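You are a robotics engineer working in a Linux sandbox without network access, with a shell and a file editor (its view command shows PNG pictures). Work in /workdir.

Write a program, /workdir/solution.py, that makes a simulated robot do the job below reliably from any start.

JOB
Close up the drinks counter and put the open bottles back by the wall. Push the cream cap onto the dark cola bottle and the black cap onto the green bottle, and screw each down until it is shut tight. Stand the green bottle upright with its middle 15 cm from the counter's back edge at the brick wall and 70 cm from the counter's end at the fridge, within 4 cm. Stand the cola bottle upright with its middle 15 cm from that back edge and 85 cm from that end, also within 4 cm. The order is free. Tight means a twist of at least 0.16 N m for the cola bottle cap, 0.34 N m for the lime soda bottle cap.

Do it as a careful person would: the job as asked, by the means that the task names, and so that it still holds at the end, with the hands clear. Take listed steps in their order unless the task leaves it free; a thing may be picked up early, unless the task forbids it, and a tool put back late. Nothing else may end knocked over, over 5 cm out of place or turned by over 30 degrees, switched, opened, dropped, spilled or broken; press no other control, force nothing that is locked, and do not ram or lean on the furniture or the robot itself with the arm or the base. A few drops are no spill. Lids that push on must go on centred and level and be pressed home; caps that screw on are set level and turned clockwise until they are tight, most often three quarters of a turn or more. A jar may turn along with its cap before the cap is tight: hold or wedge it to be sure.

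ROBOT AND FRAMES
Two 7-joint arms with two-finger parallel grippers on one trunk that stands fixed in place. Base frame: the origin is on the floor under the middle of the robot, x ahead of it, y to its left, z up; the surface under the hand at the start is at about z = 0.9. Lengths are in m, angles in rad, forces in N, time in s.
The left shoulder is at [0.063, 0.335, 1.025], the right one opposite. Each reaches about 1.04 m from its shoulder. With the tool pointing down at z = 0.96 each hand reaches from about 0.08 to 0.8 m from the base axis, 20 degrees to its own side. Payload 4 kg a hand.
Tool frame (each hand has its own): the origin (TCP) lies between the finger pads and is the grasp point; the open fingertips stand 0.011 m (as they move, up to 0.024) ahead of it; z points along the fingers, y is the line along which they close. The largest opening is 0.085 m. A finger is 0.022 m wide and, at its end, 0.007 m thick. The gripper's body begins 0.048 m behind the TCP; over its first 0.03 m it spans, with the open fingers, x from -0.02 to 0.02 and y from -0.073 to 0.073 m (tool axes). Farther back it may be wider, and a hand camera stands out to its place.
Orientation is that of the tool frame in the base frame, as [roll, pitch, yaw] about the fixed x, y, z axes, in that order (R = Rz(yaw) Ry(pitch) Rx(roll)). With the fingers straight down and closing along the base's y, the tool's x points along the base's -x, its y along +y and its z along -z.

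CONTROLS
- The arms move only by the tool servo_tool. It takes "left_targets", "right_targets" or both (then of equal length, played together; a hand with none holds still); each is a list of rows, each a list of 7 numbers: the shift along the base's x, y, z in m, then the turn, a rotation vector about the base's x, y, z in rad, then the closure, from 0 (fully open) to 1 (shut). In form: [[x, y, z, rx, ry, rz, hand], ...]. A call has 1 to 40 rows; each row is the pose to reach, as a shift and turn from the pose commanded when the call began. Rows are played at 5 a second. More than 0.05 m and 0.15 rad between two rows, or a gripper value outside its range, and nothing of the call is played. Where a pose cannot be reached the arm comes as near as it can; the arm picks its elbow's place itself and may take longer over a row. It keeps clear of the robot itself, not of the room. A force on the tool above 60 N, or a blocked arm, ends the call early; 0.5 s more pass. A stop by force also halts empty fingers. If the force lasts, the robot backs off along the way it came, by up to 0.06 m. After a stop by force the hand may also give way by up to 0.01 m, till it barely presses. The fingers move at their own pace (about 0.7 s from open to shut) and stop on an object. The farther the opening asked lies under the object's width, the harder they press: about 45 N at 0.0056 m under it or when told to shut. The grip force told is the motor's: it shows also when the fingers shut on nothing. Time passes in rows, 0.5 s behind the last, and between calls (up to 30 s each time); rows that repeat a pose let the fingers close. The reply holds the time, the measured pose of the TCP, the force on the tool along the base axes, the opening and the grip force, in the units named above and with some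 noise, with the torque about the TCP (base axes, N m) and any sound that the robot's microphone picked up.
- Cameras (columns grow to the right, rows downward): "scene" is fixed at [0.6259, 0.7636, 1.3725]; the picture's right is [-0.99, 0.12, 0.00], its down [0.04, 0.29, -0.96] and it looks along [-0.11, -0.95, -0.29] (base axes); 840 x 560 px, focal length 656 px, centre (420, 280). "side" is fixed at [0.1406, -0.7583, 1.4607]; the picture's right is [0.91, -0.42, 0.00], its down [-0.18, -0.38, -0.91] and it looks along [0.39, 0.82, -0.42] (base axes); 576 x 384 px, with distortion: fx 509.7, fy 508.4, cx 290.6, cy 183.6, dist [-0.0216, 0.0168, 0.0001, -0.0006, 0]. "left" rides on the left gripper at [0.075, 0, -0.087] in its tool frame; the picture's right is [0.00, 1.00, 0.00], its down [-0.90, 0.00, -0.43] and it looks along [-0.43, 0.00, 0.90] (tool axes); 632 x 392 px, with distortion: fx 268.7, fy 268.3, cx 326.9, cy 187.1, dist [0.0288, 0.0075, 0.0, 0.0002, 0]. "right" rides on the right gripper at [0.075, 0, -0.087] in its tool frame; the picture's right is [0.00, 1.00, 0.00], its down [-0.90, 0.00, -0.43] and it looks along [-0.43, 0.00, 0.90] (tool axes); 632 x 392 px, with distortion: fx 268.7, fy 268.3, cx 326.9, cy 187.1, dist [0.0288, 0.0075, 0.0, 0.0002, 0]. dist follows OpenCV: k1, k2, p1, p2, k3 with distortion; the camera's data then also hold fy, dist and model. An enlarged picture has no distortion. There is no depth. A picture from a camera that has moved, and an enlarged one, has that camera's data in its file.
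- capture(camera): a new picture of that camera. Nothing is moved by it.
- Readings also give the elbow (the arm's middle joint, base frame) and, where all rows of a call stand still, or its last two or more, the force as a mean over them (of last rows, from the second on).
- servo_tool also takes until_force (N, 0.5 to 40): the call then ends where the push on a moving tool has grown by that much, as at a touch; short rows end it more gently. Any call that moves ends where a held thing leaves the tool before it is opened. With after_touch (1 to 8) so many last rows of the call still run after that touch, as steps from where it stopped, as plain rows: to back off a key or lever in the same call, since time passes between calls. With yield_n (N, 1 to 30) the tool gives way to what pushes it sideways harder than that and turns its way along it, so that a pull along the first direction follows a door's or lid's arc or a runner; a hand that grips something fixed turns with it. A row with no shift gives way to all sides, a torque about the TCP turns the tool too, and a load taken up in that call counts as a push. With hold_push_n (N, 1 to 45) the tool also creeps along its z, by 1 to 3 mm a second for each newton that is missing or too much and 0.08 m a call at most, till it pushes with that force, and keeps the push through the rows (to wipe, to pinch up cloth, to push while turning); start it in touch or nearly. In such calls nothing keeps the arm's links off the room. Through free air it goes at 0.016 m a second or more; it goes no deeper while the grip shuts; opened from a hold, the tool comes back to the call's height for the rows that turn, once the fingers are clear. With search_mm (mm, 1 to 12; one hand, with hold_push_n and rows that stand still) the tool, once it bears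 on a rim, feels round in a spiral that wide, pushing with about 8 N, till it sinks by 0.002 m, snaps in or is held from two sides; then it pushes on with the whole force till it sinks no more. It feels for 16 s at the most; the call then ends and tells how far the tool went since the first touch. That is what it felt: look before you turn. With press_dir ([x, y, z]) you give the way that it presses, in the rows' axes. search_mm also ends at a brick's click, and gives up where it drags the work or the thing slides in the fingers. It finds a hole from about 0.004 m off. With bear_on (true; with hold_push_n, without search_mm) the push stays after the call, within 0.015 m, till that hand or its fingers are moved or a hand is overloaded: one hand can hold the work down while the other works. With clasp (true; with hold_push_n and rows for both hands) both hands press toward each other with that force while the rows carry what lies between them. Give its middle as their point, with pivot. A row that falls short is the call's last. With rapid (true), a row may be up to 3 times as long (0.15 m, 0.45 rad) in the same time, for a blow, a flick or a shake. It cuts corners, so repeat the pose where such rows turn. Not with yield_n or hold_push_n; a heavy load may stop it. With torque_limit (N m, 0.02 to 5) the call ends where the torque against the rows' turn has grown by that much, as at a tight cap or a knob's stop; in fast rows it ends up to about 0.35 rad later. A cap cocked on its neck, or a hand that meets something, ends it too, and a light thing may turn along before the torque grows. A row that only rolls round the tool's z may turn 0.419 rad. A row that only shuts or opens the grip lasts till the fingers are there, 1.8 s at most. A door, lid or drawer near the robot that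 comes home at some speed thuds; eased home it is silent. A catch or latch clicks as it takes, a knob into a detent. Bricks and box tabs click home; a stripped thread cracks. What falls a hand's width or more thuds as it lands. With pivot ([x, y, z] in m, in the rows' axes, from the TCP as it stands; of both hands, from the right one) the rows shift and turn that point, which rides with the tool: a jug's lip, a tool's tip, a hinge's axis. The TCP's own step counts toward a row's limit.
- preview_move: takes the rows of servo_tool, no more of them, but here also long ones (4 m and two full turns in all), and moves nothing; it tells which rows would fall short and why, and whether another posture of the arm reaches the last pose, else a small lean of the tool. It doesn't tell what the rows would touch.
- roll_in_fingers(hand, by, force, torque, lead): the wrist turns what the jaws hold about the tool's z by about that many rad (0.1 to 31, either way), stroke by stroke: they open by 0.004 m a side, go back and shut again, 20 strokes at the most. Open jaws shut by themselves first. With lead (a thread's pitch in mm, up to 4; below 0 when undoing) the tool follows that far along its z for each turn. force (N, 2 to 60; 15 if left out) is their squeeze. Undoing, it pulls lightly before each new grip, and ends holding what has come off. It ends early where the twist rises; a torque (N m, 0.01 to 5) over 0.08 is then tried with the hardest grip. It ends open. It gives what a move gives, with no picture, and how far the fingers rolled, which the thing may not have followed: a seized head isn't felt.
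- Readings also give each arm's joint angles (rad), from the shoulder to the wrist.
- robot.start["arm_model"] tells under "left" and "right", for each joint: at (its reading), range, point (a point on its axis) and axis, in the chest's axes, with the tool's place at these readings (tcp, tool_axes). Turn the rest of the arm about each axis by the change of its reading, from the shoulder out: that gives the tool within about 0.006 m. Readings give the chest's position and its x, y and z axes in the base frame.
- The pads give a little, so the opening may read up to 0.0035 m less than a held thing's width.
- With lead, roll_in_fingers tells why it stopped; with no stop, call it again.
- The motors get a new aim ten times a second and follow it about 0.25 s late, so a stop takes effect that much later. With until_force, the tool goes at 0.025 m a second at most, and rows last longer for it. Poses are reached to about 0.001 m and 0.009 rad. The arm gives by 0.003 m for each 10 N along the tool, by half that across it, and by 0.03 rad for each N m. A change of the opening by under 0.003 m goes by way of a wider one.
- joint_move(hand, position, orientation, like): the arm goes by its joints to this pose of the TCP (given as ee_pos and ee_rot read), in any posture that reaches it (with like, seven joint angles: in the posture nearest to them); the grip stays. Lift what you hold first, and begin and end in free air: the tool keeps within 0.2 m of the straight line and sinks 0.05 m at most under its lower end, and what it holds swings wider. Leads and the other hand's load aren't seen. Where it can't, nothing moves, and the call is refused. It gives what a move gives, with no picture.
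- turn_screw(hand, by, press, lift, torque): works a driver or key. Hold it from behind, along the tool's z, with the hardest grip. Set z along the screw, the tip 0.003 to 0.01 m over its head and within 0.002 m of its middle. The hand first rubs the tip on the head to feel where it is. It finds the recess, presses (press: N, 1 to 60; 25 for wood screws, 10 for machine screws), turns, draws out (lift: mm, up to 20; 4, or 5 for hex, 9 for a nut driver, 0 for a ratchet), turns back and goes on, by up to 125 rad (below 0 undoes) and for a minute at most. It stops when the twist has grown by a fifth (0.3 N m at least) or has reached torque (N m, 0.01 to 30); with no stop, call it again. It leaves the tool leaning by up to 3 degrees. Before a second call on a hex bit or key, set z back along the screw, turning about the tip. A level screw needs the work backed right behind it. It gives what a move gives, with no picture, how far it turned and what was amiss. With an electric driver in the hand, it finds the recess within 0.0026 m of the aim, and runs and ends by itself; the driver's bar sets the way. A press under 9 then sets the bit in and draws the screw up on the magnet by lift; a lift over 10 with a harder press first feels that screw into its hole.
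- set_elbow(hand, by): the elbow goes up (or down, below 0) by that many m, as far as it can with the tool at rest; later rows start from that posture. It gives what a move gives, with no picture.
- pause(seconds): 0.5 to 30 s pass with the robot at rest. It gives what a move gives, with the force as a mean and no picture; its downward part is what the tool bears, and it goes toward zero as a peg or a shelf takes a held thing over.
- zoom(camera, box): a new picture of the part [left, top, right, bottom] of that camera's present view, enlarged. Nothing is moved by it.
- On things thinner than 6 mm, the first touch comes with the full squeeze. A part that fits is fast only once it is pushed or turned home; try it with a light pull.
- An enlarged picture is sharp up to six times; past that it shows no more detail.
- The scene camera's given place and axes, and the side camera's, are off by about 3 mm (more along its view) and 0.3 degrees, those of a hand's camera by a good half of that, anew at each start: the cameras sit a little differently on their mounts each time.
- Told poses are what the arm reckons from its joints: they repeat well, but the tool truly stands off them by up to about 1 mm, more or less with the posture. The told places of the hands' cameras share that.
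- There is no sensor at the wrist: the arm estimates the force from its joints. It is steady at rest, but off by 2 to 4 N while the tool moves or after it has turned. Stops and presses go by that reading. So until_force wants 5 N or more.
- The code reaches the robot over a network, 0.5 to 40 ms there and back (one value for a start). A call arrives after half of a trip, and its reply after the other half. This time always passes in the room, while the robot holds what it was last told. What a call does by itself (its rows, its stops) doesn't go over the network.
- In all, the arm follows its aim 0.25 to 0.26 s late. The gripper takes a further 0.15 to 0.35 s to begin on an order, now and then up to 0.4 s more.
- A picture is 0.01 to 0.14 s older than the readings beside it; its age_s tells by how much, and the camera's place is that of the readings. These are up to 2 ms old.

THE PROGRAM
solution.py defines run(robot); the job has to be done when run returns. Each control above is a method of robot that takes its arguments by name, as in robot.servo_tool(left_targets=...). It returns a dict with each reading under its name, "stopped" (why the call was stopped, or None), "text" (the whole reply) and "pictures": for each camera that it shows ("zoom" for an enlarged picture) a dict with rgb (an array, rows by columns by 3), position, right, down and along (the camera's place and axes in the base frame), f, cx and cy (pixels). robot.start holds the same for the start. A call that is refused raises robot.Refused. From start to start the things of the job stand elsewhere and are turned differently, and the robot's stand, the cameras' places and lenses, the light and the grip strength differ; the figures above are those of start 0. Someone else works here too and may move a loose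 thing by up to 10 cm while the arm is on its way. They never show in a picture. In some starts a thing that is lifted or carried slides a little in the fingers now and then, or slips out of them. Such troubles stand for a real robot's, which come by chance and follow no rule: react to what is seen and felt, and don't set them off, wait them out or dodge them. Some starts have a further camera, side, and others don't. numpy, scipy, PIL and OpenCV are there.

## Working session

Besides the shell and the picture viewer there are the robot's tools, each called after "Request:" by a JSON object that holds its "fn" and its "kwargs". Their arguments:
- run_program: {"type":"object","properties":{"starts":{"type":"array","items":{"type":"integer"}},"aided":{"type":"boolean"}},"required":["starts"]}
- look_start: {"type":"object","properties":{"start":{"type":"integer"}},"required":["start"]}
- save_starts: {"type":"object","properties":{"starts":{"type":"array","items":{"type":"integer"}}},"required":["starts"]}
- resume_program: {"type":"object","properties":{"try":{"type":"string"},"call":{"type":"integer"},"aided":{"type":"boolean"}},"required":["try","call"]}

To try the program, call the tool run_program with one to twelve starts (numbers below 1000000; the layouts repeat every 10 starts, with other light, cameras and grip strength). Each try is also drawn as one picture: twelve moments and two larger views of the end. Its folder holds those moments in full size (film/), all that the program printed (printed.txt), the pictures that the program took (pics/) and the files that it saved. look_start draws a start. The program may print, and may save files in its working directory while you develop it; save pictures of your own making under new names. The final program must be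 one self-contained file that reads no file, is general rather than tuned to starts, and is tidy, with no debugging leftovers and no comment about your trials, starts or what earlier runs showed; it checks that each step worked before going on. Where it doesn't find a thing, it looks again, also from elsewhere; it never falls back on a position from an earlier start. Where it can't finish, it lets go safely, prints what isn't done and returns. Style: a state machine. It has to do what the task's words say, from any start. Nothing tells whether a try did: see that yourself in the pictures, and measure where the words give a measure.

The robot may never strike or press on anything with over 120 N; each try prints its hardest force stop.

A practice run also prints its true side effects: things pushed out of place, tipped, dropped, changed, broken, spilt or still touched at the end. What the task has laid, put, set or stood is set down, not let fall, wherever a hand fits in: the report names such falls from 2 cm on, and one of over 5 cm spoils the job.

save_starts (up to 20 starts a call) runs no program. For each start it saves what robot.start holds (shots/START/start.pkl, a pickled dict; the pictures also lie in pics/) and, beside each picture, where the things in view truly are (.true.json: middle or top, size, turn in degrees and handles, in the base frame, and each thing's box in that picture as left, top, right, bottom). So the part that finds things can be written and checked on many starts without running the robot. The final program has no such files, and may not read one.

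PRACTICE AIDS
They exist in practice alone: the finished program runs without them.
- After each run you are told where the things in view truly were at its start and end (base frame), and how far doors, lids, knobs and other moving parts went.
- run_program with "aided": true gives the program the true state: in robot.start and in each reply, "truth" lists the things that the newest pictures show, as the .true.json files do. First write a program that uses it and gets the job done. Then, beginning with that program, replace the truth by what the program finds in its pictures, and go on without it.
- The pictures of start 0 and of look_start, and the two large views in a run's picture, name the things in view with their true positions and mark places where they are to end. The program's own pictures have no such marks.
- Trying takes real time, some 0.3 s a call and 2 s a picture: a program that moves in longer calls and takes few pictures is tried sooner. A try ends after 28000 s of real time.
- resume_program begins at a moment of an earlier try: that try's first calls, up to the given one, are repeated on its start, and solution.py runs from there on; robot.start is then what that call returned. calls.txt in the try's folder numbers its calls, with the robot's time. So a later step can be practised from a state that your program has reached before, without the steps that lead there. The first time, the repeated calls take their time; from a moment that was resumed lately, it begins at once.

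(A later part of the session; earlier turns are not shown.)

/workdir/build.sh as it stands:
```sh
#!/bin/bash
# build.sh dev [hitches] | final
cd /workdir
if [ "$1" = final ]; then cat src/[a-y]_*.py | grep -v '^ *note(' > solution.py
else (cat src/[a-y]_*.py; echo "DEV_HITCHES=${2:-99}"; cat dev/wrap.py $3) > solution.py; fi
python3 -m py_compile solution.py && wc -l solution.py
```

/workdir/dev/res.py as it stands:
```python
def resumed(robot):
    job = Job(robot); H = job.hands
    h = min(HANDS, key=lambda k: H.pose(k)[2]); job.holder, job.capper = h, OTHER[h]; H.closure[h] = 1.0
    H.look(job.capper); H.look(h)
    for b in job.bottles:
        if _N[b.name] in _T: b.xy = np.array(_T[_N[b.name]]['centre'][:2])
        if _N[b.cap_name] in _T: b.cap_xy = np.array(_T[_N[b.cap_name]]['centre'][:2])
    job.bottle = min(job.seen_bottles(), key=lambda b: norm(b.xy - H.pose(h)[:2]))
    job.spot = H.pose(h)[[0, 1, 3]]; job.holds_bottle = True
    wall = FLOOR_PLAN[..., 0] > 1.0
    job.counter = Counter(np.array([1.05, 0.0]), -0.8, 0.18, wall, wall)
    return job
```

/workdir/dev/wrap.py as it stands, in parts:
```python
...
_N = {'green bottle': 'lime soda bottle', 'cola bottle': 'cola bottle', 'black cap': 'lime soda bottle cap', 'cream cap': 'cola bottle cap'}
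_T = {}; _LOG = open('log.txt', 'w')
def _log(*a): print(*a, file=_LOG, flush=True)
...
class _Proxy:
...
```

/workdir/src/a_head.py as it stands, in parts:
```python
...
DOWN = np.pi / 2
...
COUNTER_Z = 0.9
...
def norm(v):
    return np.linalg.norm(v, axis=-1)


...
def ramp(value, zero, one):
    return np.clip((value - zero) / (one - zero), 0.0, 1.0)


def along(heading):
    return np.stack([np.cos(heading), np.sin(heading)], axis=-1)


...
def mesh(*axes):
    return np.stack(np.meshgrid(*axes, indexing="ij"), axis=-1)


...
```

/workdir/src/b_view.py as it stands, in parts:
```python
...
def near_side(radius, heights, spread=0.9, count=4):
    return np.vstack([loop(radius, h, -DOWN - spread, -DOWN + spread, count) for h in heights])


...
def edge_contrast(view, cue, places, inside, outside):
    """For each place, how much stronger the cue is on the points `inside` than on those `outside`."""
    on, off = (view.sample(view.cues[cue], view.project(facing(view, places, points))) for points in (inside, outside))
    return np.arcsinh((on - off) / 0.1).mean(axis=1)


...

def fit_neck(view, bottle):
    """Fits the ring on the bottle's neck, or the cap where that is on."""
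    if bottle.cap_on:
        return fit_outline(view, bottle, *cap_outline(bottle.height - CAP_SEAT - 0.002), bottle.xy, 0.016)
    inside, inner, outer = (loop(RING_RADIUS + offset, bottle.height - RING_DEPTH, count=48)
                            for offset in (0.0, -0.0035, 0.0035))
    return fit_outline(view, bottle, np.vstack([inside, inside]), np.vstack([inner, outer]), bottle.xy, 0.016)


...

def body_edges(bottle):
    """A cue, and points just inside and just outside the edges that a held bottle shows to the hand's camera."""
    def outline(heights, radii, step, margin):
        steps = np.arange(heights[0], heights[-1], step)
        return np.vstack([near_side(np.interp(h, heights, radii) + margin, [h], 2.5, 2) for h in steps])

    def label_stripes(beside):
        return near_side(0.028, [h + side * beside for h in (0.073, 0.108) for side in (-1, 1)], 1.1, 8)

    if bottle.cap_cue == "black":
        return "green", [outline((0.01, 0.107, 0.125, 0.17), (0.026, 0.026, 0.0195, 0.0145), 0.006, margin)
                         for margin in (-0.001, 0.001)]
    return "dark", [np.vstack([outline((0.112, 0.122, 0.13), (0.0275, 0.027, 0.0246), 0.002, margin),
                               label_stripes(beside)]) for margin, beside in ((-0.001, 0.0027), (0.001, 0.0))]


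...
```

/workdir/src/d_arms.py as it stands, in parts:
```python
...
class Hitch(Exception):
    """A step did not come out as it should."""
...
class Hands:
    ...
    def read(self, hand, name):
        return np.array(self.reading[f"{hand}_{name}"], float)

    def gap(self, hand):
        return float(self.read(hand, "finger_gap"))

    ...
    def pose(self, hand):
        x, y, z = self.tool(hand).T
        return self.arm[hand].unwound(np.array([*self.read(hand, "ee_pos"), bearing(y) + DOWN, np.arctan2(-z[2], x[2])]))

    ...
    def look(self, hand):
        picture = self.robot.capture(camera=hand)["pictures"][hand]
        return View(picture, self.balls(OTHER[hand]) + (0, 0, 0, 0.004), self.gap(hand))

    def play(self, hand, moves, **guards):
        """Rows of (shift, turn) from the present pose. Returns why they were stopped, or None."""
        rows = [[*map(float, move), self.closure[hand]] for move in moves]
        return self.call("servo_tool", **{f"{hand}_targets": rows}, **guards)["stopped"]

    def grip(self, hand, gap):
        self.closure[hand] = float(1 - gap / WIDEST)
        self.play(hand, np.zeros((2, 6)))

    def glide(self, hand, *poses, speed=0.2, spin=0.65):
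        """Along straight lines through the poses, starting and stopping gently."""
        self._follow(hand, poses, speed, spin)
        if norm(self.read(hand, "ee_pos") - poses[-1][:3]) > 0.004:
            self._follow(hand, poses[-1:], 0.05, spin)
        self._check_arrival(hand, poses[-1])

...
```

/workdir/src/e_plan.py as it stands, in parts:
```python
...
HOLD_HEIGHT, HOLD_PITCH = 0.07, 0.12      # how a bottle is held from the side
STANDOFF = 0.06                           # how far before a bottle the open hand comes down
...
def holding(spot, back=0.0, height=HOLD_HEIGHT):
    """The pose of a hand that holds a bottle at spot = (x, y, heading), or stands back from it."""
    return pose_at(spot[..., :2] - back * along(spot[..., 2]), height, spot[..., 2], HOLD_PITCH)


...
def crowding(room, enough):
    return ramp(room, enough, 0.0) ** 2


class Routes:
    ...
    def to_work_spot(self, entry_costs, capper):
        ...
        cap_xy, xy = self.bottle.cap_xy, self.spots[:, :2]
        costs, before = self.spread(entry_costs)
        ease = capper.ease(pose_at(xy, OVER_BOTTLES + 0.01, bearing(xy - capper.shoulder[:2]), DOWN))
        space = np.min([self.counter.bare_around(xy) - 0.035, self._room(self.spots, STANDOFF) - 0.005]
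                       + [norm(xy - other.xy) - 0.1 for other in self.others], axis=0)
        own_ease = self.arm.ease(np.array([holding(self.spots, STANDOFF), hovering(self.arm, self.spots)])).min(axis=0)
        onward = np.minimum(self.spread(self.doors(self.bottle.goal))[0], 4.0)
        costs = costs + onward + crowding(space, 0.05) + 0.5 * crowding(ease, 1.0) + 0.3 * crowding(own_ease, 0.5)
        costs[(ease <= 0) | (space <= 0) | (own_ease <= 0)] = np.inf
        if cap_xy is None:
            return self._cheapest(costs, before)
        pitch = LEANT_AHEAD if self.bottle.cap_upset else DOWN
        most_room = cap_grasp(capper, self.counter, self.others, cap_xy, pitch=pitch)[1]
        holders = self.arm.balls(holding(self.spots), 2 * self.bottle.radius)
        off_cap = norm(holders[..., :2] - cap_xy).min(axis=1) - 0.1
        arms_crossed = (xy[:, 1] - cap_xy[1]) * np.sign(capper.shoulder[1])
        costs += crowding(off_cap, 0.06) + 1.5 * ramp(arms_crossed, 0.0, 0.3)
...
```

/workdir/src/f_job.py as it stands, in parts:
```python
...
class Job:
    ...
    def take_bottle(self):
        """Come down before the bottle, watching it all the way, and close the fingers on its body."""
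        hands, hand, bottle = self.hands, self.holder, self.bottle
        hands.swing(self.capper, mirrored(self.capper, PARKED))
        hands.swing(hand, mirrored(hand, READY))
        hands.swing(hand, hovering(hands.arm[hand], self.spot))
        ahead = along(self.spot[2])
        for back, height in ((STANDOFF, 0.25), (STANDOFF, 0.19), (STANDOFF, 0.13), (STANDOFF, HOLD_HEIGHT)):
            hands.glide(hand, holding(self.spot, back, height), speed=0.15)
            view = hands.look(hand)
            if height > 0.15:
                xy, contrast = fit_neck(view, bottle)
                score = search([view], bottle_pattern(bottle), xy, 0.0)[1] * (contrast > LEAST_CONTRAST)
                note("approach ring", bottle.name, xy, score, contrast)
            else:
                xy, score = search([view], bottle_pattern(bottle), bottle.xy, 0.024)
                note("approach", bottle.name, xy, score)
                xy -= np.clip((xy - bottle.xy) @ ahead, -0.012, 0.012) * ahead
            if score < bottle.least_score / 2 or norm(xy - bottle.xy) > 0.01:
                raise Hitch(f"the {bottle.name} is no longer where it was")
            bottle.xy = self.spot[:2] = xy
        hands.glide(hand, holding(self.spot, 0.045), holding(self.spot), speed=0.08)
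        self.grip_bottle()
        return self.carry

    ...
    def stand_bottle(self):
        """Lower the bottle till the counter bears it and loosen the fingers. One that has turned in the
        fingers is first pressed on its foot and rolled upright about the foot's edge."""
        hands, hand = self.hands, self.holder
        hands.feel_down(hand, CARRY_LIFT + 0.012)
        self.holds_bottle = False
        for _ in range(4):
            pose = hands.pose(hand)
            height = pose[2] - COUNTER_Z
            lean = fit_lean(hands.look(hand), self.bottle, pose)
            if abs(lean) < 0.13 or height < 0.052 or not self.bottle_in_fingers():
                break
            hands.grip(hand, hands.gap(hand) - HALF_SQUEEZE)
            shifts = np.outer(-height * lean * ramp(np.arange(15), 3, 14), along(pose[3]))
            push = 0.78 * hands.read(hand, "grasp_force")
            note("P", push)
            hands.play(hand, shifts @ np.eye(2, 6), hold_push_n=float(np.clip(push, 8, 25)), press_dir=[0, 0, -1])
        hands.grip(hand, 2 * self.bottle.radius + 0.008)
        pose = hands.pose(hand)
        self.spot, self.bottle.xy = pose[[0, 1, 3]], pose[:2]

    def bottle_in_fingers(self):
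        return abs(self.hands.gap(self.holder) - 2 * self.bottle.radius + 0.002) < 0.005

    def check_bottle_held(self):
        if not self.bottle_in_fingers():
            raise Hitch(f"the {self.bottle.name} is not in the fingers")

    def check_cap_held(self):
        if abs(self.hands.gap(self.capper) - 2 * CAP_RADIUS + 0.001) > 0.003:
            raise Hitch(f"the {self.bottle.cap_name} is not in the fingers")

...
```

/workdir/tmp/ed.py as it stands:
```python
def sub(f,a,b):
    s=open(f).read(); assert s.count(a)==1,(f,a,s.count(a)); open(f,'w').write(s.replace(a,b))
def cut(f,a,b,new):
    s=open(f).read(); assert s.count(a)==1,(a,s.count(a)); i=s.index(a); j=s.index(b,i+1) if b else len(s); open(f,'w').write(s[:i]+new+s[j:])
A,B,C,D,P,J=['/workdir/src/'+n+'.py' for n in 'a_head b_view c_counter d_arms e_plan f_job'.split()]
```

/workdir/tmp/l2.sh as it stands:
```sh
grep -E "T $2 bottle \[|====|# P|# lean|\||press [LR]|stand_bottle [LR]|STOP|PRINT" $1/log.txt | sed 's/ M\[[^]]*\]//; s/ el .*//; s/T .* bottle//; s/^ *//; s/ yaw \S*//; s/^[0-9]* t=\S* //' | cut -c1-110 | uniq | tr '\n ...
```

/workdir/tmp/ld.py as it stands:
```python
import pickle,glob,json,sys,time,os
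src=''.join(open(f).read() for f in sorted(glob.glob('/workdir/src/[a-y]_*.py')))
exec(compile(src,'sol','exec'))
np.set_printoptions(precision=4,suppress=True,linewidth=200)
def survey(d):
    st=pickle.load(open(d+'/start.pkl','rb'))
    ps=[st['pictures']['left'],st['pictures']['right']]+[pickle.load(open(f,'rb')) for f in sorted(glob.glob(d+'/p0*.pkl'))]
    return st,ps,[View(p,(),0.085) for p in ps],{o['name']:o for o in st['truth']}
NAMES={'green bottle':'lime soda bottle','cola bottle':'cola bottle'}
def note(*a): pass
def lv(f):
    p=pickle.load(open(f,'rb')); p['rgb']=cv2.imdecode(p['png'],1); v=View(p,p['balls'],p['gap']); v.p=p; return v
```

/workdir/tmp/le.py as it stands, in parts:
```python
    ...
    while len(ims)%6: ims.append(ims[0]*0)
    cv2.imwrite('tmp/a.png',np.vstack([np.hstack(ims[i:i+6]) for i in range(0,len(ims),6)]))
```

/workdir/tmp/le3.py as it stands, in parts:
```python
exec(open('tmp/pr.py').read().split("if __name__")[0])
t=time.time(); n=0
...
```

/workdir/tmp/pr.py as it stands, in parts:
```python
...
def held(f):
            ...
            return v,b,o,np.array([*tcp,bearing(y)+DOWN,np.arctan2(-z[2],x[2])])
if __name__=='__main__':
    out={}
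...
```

```bash
cd /workdir; python3 - <<'E'
exec(open('/workdir/tmp/ed.py').read())
sub(J,"or not self.bottle_in_fingers():\n                break","or hands.gap(hand) < self.bottle.radius:\n                break")
cut(J,"    def bottle_in_fingers(","    def check_cap_held(",'''    def check_bottle_held(self):
        if abs(self.hands.gap(self.holder) - 2 * self.bottle.radius + 0.002) > 0.005:
            raise Hitch(f"the {self.bottle.name} is not in the fingers")

''')
sub(J,"""        for back, height in ((STANDOFF, 0.25), (STANDOFF, 0.19), (STANDOFF, 0.13), (STANDOFF, HOLD_HEIGHT)):
            hands.glide(hand, holding(self.spot, back, height), speed=0.15)""","""        for height, slack in ((0.25, 0.024), (0.19, 0.01), (0.13, 0.01), (HOLD_HEIGHT, 0.01)):
            hands.glide(hand, holding(self.spot, STANDOFF, height), speed=0.15)""")
sub(J,"xy, contrast = fit_neck(view, bottle)\n","xy, contrast = fit_neck(view, bottle, slack + 0.006)\n")
sub(J,"norm(xy - bottle.xy) > 0.01:\n                raise Hitch(f\"the {bottle.name} is no","norm(xy - bottle.xy) > slack:\n                raise Hitch(f\"the {bottle.name} is no")
sub(B,"def fit_neck(view, bottle):","def fit_neck(view, bottle, half=0.016):")
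s=open(B).read(); s=s.replace("bottle.xy, 0.016)","bottle.xy, half)"); open(B,'w').write(s)
sub(P,"""        costs[(ease <= 0) | (space <= 0)""","""        costs += 2 * crowding(xy[:, 0] - self.counter.front, 0.14)
        costs[(ease <= 0) | (space <= 0)""")
E
cat > dev/lean3.py <<'E'
def run(robot):
    robot = _Proxy(robot); job = resumed(robot); H = job.hands; h = job.holder; b = job.bottle
    def go(*poses):
        try: H.glide(h, *poses, speed=0.05)
        except Hitch: H.glide(h, poses[-1], speed=0.05)
    def press(shift, k=0.85):
        H.grip(h, H.gap(h) - 0.0042)
        H.play(h, np.outer(shift * ramp(np.arange(15), 3, 14), (*along(H.pose(h)[3]), 0, 0, 0, 0)), hold_push_n=float(k * H.read(h, 'grasp_force')), press_dir=[0, 0, -1])
    for s, d in ((0.042, 0.006), (0.025, -0.003), (-0.03, 0.004), (0.053, 0.0)):
        _log('==== s', s)
        H.grip(h, 0.07); H.look(h); job.spot[:2] = b.xy = np.array(_T[_N[b.name]]['centre'][:2])
        go(holding(job.spot, d, 0.096)); H.grip(h, 0.0)
        press(s); H.grip(h, 0.0)
        go(H.pose(h) + (0, 0, 0.004, 0, 0))
        job.stand_bottle(); H.look(h)
E
./build.sh dev 6 "dev/res.py dev/lean3.py"
```

```text
1544 solution.py
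```

Request:
{"fn": "resume_program", "kwargs": {"try": "031_start26", "call": 32, "aided": true}}

```text
start 26: the program ran to its end; ended at 175 s after 68 calls; force stops 0; side effects: none; picture: runs/034_start26/film.png
truly, at the start (base frame, m): cola bottle middle [0.641, 0.153, 0.987], turned -71.0 degrees; lime soda bottle middle [0.408, -0.005, 0.998], turned -56.0 degrees; counter top [0.61, 0.237, 0.9], turned -90.0 degrees; lime soda bottle cap middle [0.41, -0.164, 0.907], turned -90.0 degrees; cola bottle cap middle [0.41, 0.196, 0.907], turned -90.0 degrees; stirrer tub lid middle [0.579, -0.211, 0.904], turned -90.0 degrees; straw dispenser lid middle [0.503, -0.438, 0.914], turned -117.0 degrees
truly, at the end (base frame, m): cola bottle middle [0.641, 0.153, 0.987], turned -71.0 degrees; lime soda bottle middle [0.403, 0.004, 0.998], turned -41.0 degrees; counter top [0.61, 0.237, 0.9], turned -90.0 degrees; lime soda bottle cap middle [0.41, -0.164, 0.907], turned -90.0 degrees; cola bottle cap middle [0.41, 0.196, 0.907], turned -90.0 degrees; top wide unit drawer middle [0.561, -0.055, 0.776], slid to 0.0 (shut 0.0, open 0.685); stirrer tub lid middle [0.579, -0.211, 0.904], turned -90.0 degrees; second wide unit drawer middle [0.561, -0.055, 0.632], slid to 0.0 (shut 0.0, open 0.685); coffee stirrer middle [0.71, -0.305, 0.96], turned 160.0 degrees; coffee stirrer middle [0.715, -0.292, 0.958], turned 126.0 degrees; coffee stirrer middle [0.714, -0.303, 0.959], turned 136.0 degrees; coffee stirrer middle [0.718, -0.283, 0.958], turned 105.0 degrees; coffee stirrer middle [0.717, -0.303, 0.959], turned 142.0 degrees; straw dispenser lid middle [0.503, -0.438, 0.914], turned -117.0 degrees; coffee stirrer middle [0.722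, -0.289, 0.957], turned 133.0 degrees; coffee stirrer middle [0.72, -0.299, 0.957], turned 144.0 degrees
truly, parts that move: top wide unit drawer slides from 0 (shut) to 685 (open) mm: 0 at the start, 0 to 0 on the way, 0 at the end; second wide unit drawer slides from 0 (shut) to 685 (open) mm: 0 at the start, 0 to 0 on the way, 0 at the end
```

Request:
{"fn": "resume_program", "kwargs": {"try": "031_start24", "call": 33, "aided": true}}

```text
start 24: the program ran to its end; ended at 196 s after 75 calls; force stops 0; side effects: none; picture: runs/035_start24/film.png
truly, at the start (base frame, m): cola bottle middle [0.366, 0.096, 0.987], turned -27.0 degrees; lime soda bottle middle [0.667, 0.078, 0.998], turned -17.0 degrees; counter top [0.61, 0.087, 0.9], turned -90.0 degrees; lime soda bottle cap middle [0.41, -0.16, 0.907], turned -90.0 degrees; cola bottle cap middle [0.41, 0.2, 0.907], turned -90.0 degrees; paper cup middle [0.55, 0.43, 0.956], turned -90.0 degrees; mug middle [0.65, 0.3, 0.947], turned -110.0 degrees; stirrer tub lid middle [0.579, -0.361, 0.904], turned -90.0 degrees
truly, at the end (base frame, m): cola bottle middle [0.361, 0.09, 0.987], turned -39.0 degrees; lime soda bottle middle [0.667, 0.078, 0.998], turned -17.0 degrees; counter top [0.61, 0.087, 0.9], turned -90.0 degrees; cola bottle cap middle [0.41, 0.2, 0.907], turned -90.0 degrees; lime soda bottle cap middle [0.41, -0.16, 0.907], turned -90.0 degrees; mug middle [0.65, 0.3, 0.947], turned -110.0 degrees; paper cup middle [0.55, 0.43, 0.956], turned -90.0 degrees; coffee jar lid middle [0.8, 0.285, 1.053], turned -90.0 degrees; coffee jar middle [0.8, 0.285, 0.981], turned -90.0 degrees; tall glass middle [0.52, 0.56, 0.975], turned -90.0 degrees
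```

Request:
{"fn": "resume_program", "kwargs": {"try": "031_start29", "call": 33, "aided": true}}

```text
start 29: the program ran to its end; ended at 200 s after 76 calls; force stops 0; side effects: cola bottle tipped; spilled 18 ml or g; cola bottle is still touched; something was spilt; picture: runs/036_start29/film.png
truly, at the start (base frame, m): cola bottle middle [0.518, 0.062, 0.987], turned -165.0 degrees; lime soda bottle middle [0.635, 0.037, 0.998], turned 14.0 degrees; counter top [0.61, 0.187, 0.9], turned -90.0 degrees; cola bottle cap middle [0.41, 0.165, 0.907], turned -90.0 degrees; lime soda bottle cap middle [0.41, -0.195, 0.907], turned -90.0 degrees; stirrer tub lid middle [0.579, -0.261, 0.904], turned -90.0 degrees
truly, at the end (base frame, m): cola bottle middle [0.394, 0.043, 0.954], turned -135.0 degrees; lime soda bottle middle [0.635, 0.037, 0.998], turned 14.0 degrees; counter top [0.61, 0.187, 0.9], turned -90.0 degrees; cola bottle cap middle [0.41, 0.165, 0.907], turned -90.0 degrees; lime soda bottle cap middle [0.41, -0.195, 0.907], turned -90.0 degrees; stirrer tub lid middle [0.579, -0.261, 0.904], turned -90.0 degrees; mug middle [0.65, 0.4, 0.947], turned -110.0 degrees; coffee jar lid middle [0.8, 0.385, 1.053], turned -90.0 degrees; paper cup middle [0.55, 0.53, 0.956], turned -90.0 degrees
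```

```bash
cd /workdir; bash tmp/l2.sh runs/034_start26 "lime soda" | sed 's/STOP[^;]*;//g'; bash tmp/l2.sh runs/035_start24 cola | sed 's/STOP[^;]*;//g'; bash tmp/l2.sh runs/036_start29 cola | sed 's/STOP[^;]*;//g'
```

```text
[0.408, -0.005, 0.998] tilt 0;
 s 0.042;press L [0.4099, -0.0437, 0.9848] F[0.2, -2.8, 15.5] gap 0.0525 24.8N;[0.41, -0.049, 0.996] tilt 26;[0.411, -0.047, 0.997] tilt 26; the commanded pose n;[0.411, -0.048, 0.996] tilt 27;
 lean (np.float32(2.2771616), np.float64(0.500000000000001));
 P 19.032;stand_bottle L [0.4065, -0.0004, 0.9733] F[-1.2, 1.4, 12.5] gap 0.0525 24.4N;[0.406, -0.002, 0.998] tilt 0;
 lean (np.float32(2.6125994), np.float64(5.551115123125783e-16));
 s 0.025;press L [0.4074, -0.0306, 0.989] F[-0.6, 1.6, 14.8] gap 0.052 24.7N;[0.407, -0.026, 1.0] tilt 14;[0.407, -0.025, 1.0] tilt 14; the commanded pose n;[0.407, -0.025, 1.0] tilt 14;
 lean (np.float32(2.2132761), np.float64(0.3000000000000008));[0.407, -0.026, 1.0] tilt 14;
 P 19.344;stand_bottle L [0.4049, -0.0072, 0.9827] F[0.3, -4.2, 16.4] gap 0.052 23.9N;[0.404, -0.001, 0.998] tilt 0;
 lean (np.float32(2.4378054), np.float64(5.551115123125783e-16));
 s -0.03;press L [0.4019, 0.0314, 0.9875] F[0.9, 1.6, 17.0] gap 0.052 23.1N;[0.402, 0.03, 0.999] tilt 18;[0.403, 0.03, 0.999] tilt 17; the commanded pose n;
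 lean (np.float32(2.4436858), np.float64(-0.2999999999999997));[0.401, 0.031, 0.999] tilt 17;
 P 19.032;stand_bottle L [0.4039, 0.0068, 0.983] F[1.1, 2.1, 17.2] gap 0.0512 22.4N;[0.404, 0.001, 0.998] tilt 0;
 lean (np.float32(2.672146), np.float64(5.551115123125783e-16));[0.404, 0.002, 0.998] tilt 0;
 s 0.053;[0.404, 0.001, 0.998] tilt 0;[0.404, 0.002, 0.998] tilt 0;press L [0.4073, -0.0523, 0.9804] F[0.1, -4.0, 13.0] gap 0.0507 23.0N;[0.407, -0.053, 0.994] tilt 32;[0.407, -0.054, 0.993] tilt 32;[0.407, -0.053, 0.993] tilt 33;[0.407, -0.052, 0.995] tilt 33; the commanded pose n;[0.407, -0.053, 0.993] tilt 33;
 lean (np.float32(2.1816633), np.float64(0.6000000000000011));[0.408, -0.053, 0.993] tilt 33;
 P 18.954;stand_bottle L [0.4036, -0.0052, 0.9749] F[-1.7, 0.5, 13.9] gap 0.0504 24.6N;[0.403, -0.003, 0.999] tilt 4;
 lean (np.float32(2.4726133), np.float64(0.0500000000000006));[0.403, 0.004, 0.998] tilt 0;
[0.364, 0.096, 0.987] tilt 0;
 s 0.042;[0.364, 0.096, 0.988] tilt 0;press R [0.3608, 0.1328, 0.9933] F[-1.3, 0.0, 9.3] gap 0.0573 14.4N;[0.361, 0.133, 0.989] tilt 23;[0.361, 0.132, 0.989] tilt 23;[0.361, 0.132, 0.99] tilt 23; the commanded pose ;[0.361, 0.132, 0.989] tilt 23;
 lean (np.float32(1.833494), np.float64(0.3000000000000008));
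 P 11.076;stand_bottle R [0.363, 0.1037, 0.9928] F[-1.2, 0.5, 11.5] gap 0.0573 14.4N;[0.362, 0.108, 0.989] tilt 8;
 lean (np.float32(1.6790974), np.float64(0.1500000000000007));
 P 11.31;stand_bottle R [0.364, 0.0909, 0.9902] F[-0.1, 2.1, 9.7] gap 0.0573 14.0N;[0.363, 0.096, 0.987] tilt 0;
 lean (np.float32(1.3378685), np.float64(-0.04999999999999949));
 s 0.025;[0.364, 0.096, 0.988] tilt 0;[0.363, 0.096, 0.987] tilt 0;press R [0.3597, 0.1255, 0.9937] F[-0.4, 0.1, 12.2] gap 0.0573 14.4N;[0.36, 0.118, 0.99] tilt 14;[0.361, 0.118, 0.99] tilt 14;[0.361, 0.117, 0.992] tilt 14; the commanded pose ;[0.36, 0.117, 0.99] tilt 14;
 lean (np.float32(1.3965317), np.float64(0.1500000000000007));
 P 11.388;stand_bottle R [0.3604, 0.1115, 0.9921] F[-1.3, 0.0, 9.3] gap 0.0573 14.2N;[0.361, 0.106, 0.989] tilt 7;
 lean (np.float32(1.3422672), np.float64(0.20000000000000073));
 P 11.622;stand_bottle R [0.3616, 0.0953, 0.9899] F[-0.6, 3.9, 10.8] gap 0.0573 14.4N;[0.362, 0.092, 0.988] tilt 2;
 lean (np.float32(1.0966687), np.float64(0.1500000000000007));[0.362, 0.091, 0.988] tilt 2;
 P 11.232;stand_bottle R [0.3632, 0.0806, 0.9895] F[0.5, 1.3, 12.0] gap 0.0573 14.3N;[0.363, 0.078, 0.99] tilt 10;
 lean (np.float32(1.1234744), np.float64(5.551115123125783e-16));[0.362, 0.095, 0.988] tilt 0;
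 s -0.03;[0.362, 0.095, 0.987] tilt 0;[0.363, 0.095, 0.988] tilt 0;[0.362, 0.095, 0.988] tilt 0;press R [0.3647, 0.0624, 0.9944] F[-0.3, 1.2, 12.3] gap 0.0573 14.3N;[0.364, 0.069, 0.99] tilt 17;[0.365, 0.069, 0.99] tilt 17; the commanded pose ;[0.364, 0.068, 0.99] tilt 17;
 lean (np.float32(1.1294091), np.float64(0.10000000000000064));[0.362, 0.092, 0.988] tilt 1;[0.362, 0.091, 0.988] tilt 1;
 s 0.053;[0.363, 0.092, 0.987] tilt 0;[0.363, 0.092, 0.988] tilt 0;press R [0.3559, 0.1472, 0.987] F[-2.2, 1.6, 7.0] gap 0.0559 12.0N;[0.356, 0.142, 0.986] tilt 32;[0.357, 0.141, 0.986] tilt 33;[0.358, 0.14, 0.989] tilt 32; the commanded pose;[0.357, 0.141, 0.986] tilt 33;
 lean (np.float32(1.8683742), np.float64(0.45000000000000095));[0.357, 0.141, 0.986] tilt 32;
 P 11.622;stand_bottle R [0.3588, 0.1085, 0.9867] F[-1.8, 2.7, 10.8] gap 0.0557 13.2N;[0.359, 0.107, 0.99] tilt 11;
 lean (np.float32(1.8122182), np.float64(0.20000000000000073));
 P 10.062;stand_bottle R [0.361, 0.0907, 0.9833] F[-2.6, 0.0, 7.0] gap 0.0552 13.4N;[0.361, 0.09, 0.988] tilt 0;
 lean (np.float32(1.4585365), np.float64(5.551115123125783e-16));[0.361, 0.09, 0.987] tilt 0;
[0.518, 0.062, 0.988] tilt 0;
 s 0.042;[0.518, 0.062, 0.987] tilt 0;[0.518, 0.062, 0.988] tilt 0;[0.518, 0.063, 0.988] tilt 0;press R [0.5561, 0.0664, 0.9664] F[0.3, -4.8, 9.9] gap 0.055 10.2N;[0.562, 0.068, 0.987] tilt 27;[0.562, 0.068, 0.987] tilt 28;[0.562, 0.067, 0.987] tilt 28;[0.559, 0.07, 0.987] tilt 28; the commanded pose ;[0.559, 0.069, 0.987] tilt 28;
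 lean (np.float32(2.115694), np.float64(0.45000000000000095));
 P 17.784;stand_bottle R [0.5258, 0.0637, 0.9623] F[1.7, -0.4, 15.6] gap 0.055 22.0N;[0.527, 0.064, 0.989] tilt 8;
 lean (np.float32(1.7099065), np.float64(0.0500000000000006));[0.514, 0.063, 0.988] tilt 1;[0.515, 0.063, 0.988] tilt 0;
 s 0.025;[0.515, 0.063, 0.987] tilt 0;press R [0.5451, 0.0666, 0.9911] F[-1.2, 0.9, 17.4] gap 0.055 22.1N;[0.538, 0.066, 0.99] tilt 15;[0.539, 0.066, 0.99] tilt 15;[0.539, 0.067, 0.99] tilt 16;[0.538, 0.066, 0.99] tilt 15; the commanded pose ;[0.537, 0.066, 0.99] tilt 15;
 lean (np.float32(1.5160043), np.float64(0.3000000000000008));[0.536, 0.065, 0.99] tilt 16;
 P 17.706;stand_bottle R [0.5166, 0.062, 0.9877] F[1.2, 0.3, 17.2] gap 0.055 23.0N;[0.512, 0.062, 0.987] tilt 0;
 lean (np.float32(0.9924194), np.float64(-0.04999999999999949));
 s -0.03;[0.512, 0.062, 0.987] tilt 0;press R [0.4816, 0.0567, 0.997] F[3.5, 0.1, 18.8] gap 0.0557 22.9N;[0.489, 0.058, 0.99] tilt 15;[0.488, 0.059, 0.99] tilt 15;[0.488, 0.057, 0.99] tilt 15; the commanded pose ;[0.487, 0.057, 0.99] tilt 14;
 lean (np.float32(0.8661043), np.float64(0.20000000000000073));[0.486, 0.057, 0.99] tilt 13;
 P 17.16;stand_bottle R [0.4596, 0.053, 0.9955] F[0.2, 0.0, 15.6] gap 0.0557 22.0N;[0.465, 0.054, 0.988] tilt 26;
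 lean (np.float32(0.7513965), np.float64(0.1500000000000007));[0.465, 0.054, 0.987] tilt 27;
 P 17.55;stand_bottle R [0.4443, 0.0512, 0.9926] F[-2.1, -1.4, 16.9] gap 0.0557 22.6N;[0.449, 0.052, 0.983] tilt 38;
 lean (np.float32(0.84714437), np.float64(0.6500000000000011));
 P 17.238;stand_bottle R [0.3869, 0.0436, 0.97] F[3.4, -0.3, 8.7] gap 0.0557 23.0N;[0.397, 0.045, 0.97] tilt 56;
 lean (np.float32(0.48440102), np.float64(0.35000000000000087));
 P 17.55;stand_bottle R [0.363, 0.0409, 0.9499] F[6.5, 1.2, 9.2] gap 0.0557 22.4N;[0.377, 0.043, 0.958] tilt 67;[0.376, 0.043, 0.958] tilt 67;
 s 0.053;[0.393, 0.043, 0.974] tilt 51;[0.394, 0.043, 0.976] tilt 50;[0.393, 0.045, 0.976] tilt 49;[0.393, 0.045, 0.976] tilt 50;press R [0.4264, 0.0502, 0.9791] F[-6.9, -1.1, 9.0] gap 0.0557 22.2N;[0.443, 0.053, 0.969] tilt 57;[0.444, 0.053, 0.97] tilt 57; the commanded pose ;[0.444, 0.053, 0.969] tilt 57;
 lean (np.float32(0.50718904), np.float64(0.7500000000000012));[0.444, 0.052, 0.97] tilt 56;
 P 17.082;stand_bottle R [0.3717, 0.0404, 0.9499] F[6.8, -0.2, 4.2] gap 0.0557 21.6N;[0.394, 0.043, 0.955] tilt 71;
 lean (np.float32(0.4670429), np.float64(-0.24999999999999967));[0.394, 0.043, 0.954] tilt 71;
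```

```bash
cd /workdir; cat > tmp/hm.py <<'E'
exec(open('tmp/pr.py').read().split("if __name__")[0])
ims=[]
for f in sys.argv[1:]:
    r=held(f)
    if not r: continue
    im=r[0].p['rgb'][:,170:490,::-1].copy(); cv2.putText(im,f[5:8]+f[16:21]+' t%d z%.3f'%(r[2]['tilt'],r[3][2]-.9),(3,15),0,.5,(0,255,255)); ims.append(im)
ims=ims[:18]
while len(ims)%6: ims.append(ims[0]*0)
cv2.imwrite('tmp/a.png',np.vstack([np.hstack(ims[i:i+6]) for i in range(0,len(ims),6)]))
E
python3 tmp/hm.py runs/03[56]_*/v*stand*.pkl
```

```text
(no output)
```

View /workdir/tmp/a.png

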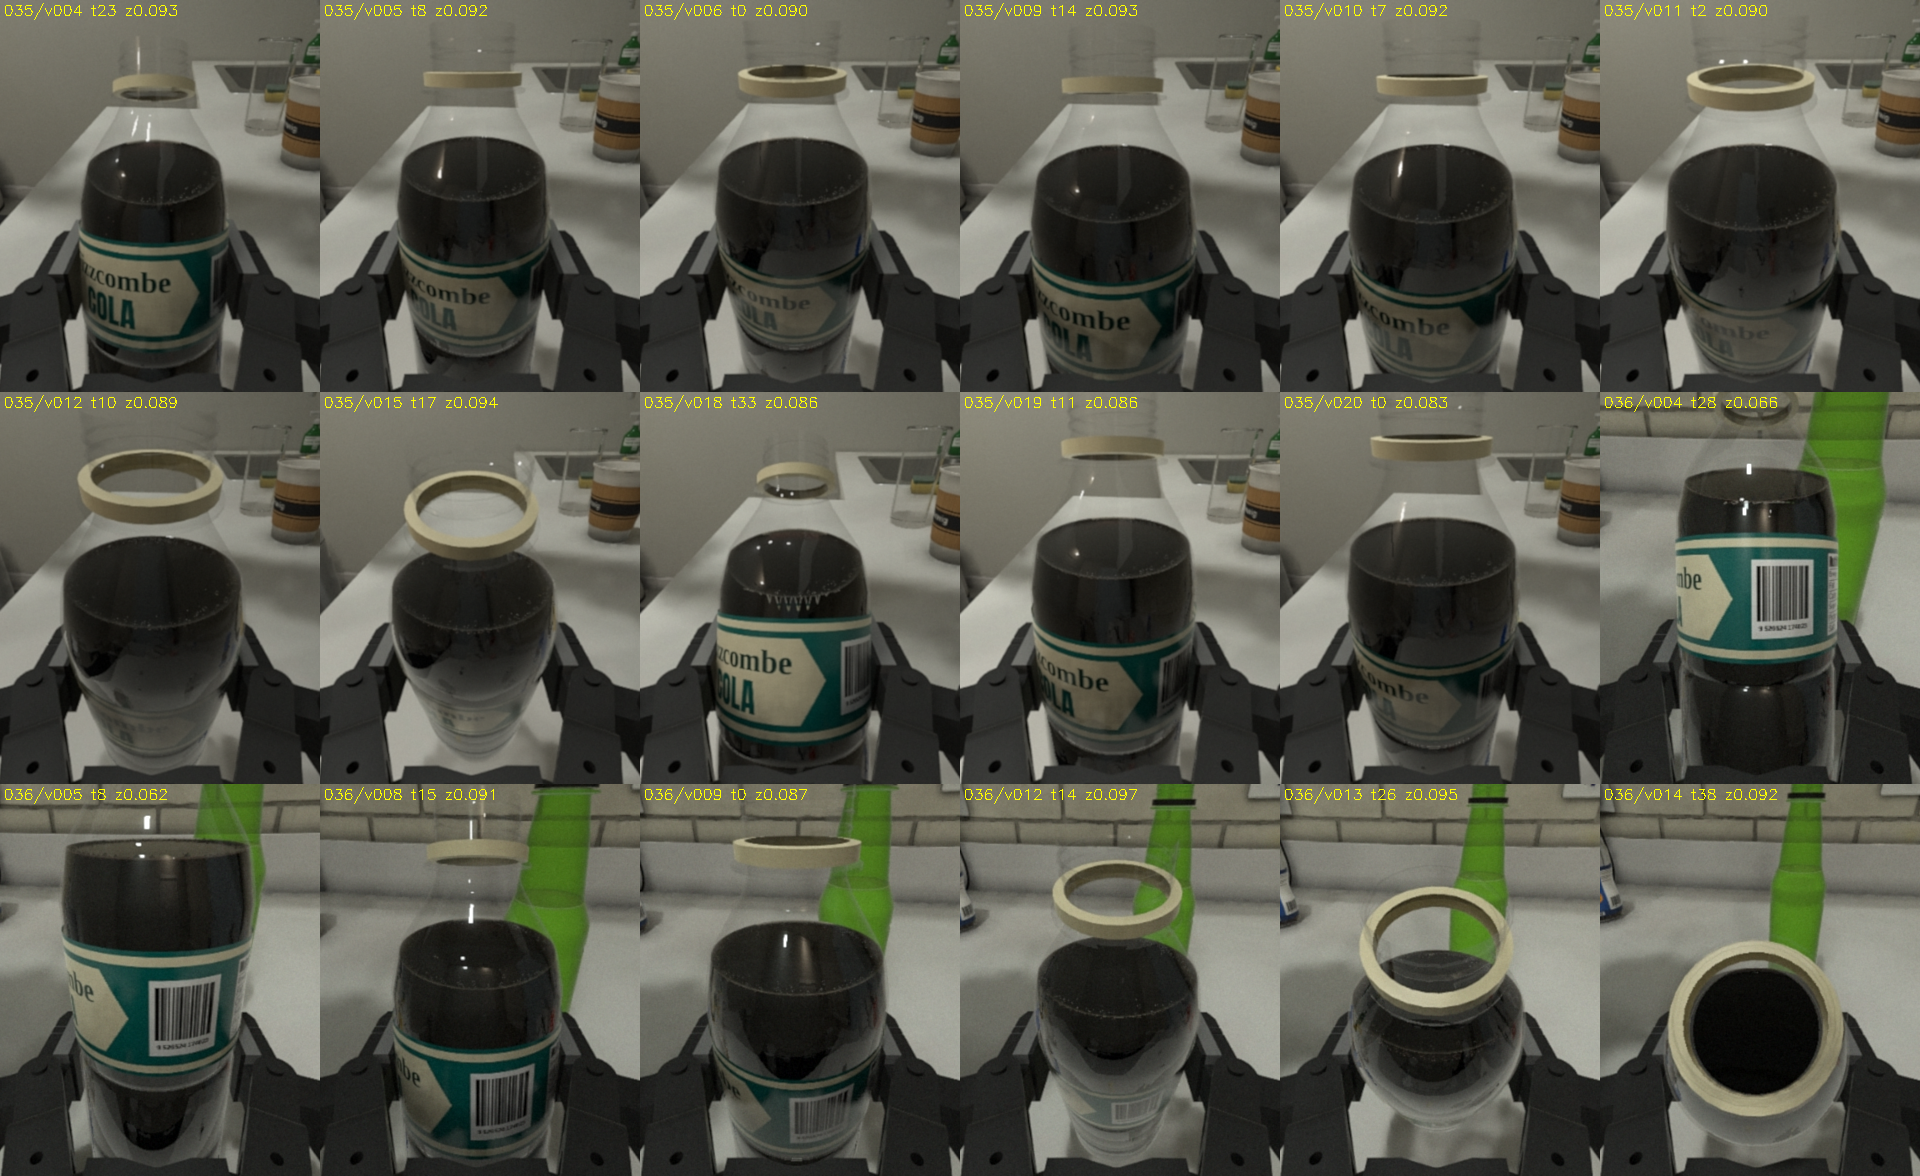

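```bash
cd /workdir; python3 - <<'E'
exec(open('/workdir/tmp/ed.py').read())
cut(B,"def body_edges(",None,'''def held_bottle_edges(bottle, margin):
    """For each cue, points just outside the edges that a held bottle shows to the hand's camera,
    or just inside them with a margin under 0."""
    def outline(heights, radii, count):
        return np.vstack([near_side(np.interp(h, heights, radii) + margin, [h], 2.6, 2)
                          for h in np.linspace(heights[0], heights[-1], count)])

    if bottle.cap_cue == "black":
        return {"green": outline((0.01, 0.107, 0.125, 0.17), (0.026, 0.026, 0.0195, 0.0145), 27)}
    stripes = [h + side * 0.0027 * (margin < 0) for h in (0.073, 0.108) for side in (-1, 1)]
    return {"dark": np.vstack([outline((0.112, 0.122, 0.128), (0.0275, 0.027, 0.0252), 9),
                               near_side(0.028, stripes, 1.1, 6)]),
            "yellow": np.vstack([outline((RH + 0.001, RH + 0.003), (RR, RR), 4),
                                 near_side(RR, [RH - margin], 1.2, 8)])}


RH, RR = 0.16, 0.0155
def fit_lean(view, bottle, pose):
    """By how much a bottle that rests on the counter leans away from the hand that holds it at this pose;
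    0 unless a lean fits clearly better than none."""
    inside, outside = (held_bottle_edges(bottle, margin) for margin in (-0.001, 0.001))
    shifts = mesh(np.arange(-0.014, 0.0161, 0.001), np.arange(-0.005, 0.0051, 0.001)).reshape(-1, 2)
    places = pose[:2] + shifts @ along(pose[3] + np.array([0.0, DOWN]))

    def contrast(lean, rise):
        turn, foot = Rotation.from_rotvec((-lean, 0, 0)), rise + 0.8 * bottle.radius * abs(np.sin(lean))
        shift = (0.0, (COUNTER_Z + foot - pose[2]) * np.tan(lean), foot)
        return sum(edge_contrast(view, cue, places, turn.apply(inside[cue]) + shift, turn.apply(outside[cue]) + shift)
                   for cue in inside).max()

    leans = np.arange(-0.7, 0.71, 0.05)
    fits = np.array([max(contrast(lean, rise) for rise in np.linspace(-0.003, 0.003, 5)) for lean in leans])
    note("lean", leans[fits.argmax()], fits.max(), fits[np.abs(leans) < 0.12].max())
    return leans[fits.argmax()] if fits.max() > fits[np.abs(leans) < 0.12].max() + 0.15 else 0.0

''')
sub(J,"if abs(lean) < 0.13 or height","if not lean or height")
E
cat > tmp/le3.py <<'E'
exec(open('tmp/pr.py').read().split("if __name__")[0])
exec(os.environ.get('X',''))
t=time.time(); n=0
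def note(_,l,a,b): print('%d(%.1f+%.1f)'%(round(np.degrees(l)),b,a-b),end=' ')
for f in sys.argv[1:]:
    r=held(f)
    if r and r[2]['tilt']<45: n+=1; print('%s%d:'%(r[1].name[0],r[2]['tilt']),end=''); fit_lean(r[0],r[1],r[3])
print((time.time()-t)/n)
E
t(){ echo "$1: $(X=$1 python3 tmp/le3.py runs/033_*/v*.pkl runs/03[56]_*/v*stand*.pkl)"; }
t "RH=0.16" & t "RH=0.1615"; wait; t "RH=0.1585" & t "RH=0.16;RR=0.016"; wait
```

```text
RH=0.1615: c0:-32(1.5+0.3) c0:0(3.5+0.0) c12:9(3.6+0.2) c27:29(1.4+2.1) c12:9(1.6+0.2) c0:0(1.7+0.0) c0:3(1.6+0.0) c25:20(0.8+1.1) c23:29(2.1+1.6) c8:6(3.5+0.0) c0:0(3.7+0.0) c14:20(2.9+0.5) c7:6(3.5+0.0) c2:0(3.5+0.0) c10:-11(2.5+1.0) c17:-17(2.2+1.2) c33:37(1.2+2.0) c11:17(3.4+0.1) c0:0(3.9+0.0) c28:23(1.2+0.9) c8:6(1.7+0.0) c15:17(2.3+0.6) c0:0(2.4+0.0) c14:-20(2.6+0.4) c26:-29(1.8+0.8) c38:-37(1.2+1.0) 1.1977611046570997
RH=0.16: c0:-32(1.5+0.2) c0:0(3.6+0.0) c12:14(3.5+0.6) c27:26(1.8+1.9) c12:9(1.6+0.2) c0:0(1.7+0.0) c0:3(1.6+0.0) c25:20(0.8+1.1) c23:29(2.2+1.7) c8:9(3.9+0.4) c0:0(3.8+0.0) c14:14(3.0+0.9) c7:9(3.6+0.0) c2:-3(3.6+0.0) c10:-9(3.1+0.5) c17:-17(2.5+0.9) c33:37(1.5+2.0) c11:14(3.6+0.5) c0:0(4.1+0.0) c28:32(1.2+0.9) c8:-32(1.7+0.1) c15:17(2.4+0.5) c0:3(2.6+0.0) c14:-3(2.6+0.0) c26:-26(1.8+0.8) c38:-34(1.2+0.8) 1.2101484078627367
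RH=0.16;RR=0.016: c0:-32(1.5+0.1) c0:0(3.4+0.0) c12:14(3.3+0.7) c27:26(1.8+2.2) c12:9(1.6+0.2) c0:0(1.7+0.0) c0:3(1.6+0.0) c25:20(0.8+1.1) c23:29(2.1+1.9) c8:9(3.7+0.5) c0:0(3.6+0.0) c14:20(2.7+1.3) c7:11(3.3+0.4) c2:-3(3.4+0.0) c10:-9(3.2+0.2) c17:-17(2.4+0.9) c33:37(1.6+1.9) c11:14(3.1+1.0) c0:0(3.7+0.0) c28:26(1.2+0.9) c8:-32(1.7+0.1) c15:11(2.4+0.3) c0:0(2.5+0.0) c14:-17(2.4+0.4) c26:-26(1.8+0.8) c38:-37(1.3+0.9) 0.9600683083901038
RH=0.1585: c0:-32(1.6+0.0) c0:0(3.6+0.0) c12:14(3.7+0.5) c27:23(2.6+1.5) c12:9(1.6+0.2) c0:0(1.7+0.0) c0:-37(1.6+0.0) c25:20(0.8+1.1) c23:26(2.3+1.8) c8:9(3.8+0.5) c0:0(3.9+0.0) c14:14(2.9+1.1) c7:11(3.5+0.3) c2:-3(3.6+0.0) c10:-9(3.6+0.0) c17:-17(2.5+0.9) c33:37(1.7+2.1) c11:14(3.6+0.5) c0:6(4.0+0.0) c28:26(1.2+1.0) c8:-32(1.7+0.0) c15:17(2.5+0.3) c0:3(2.7+0.0) c14:-17(2.3+0.1) c26:-29(1.8+0.8) c38:-34(1.2+0.9) 1.322058888582083
```

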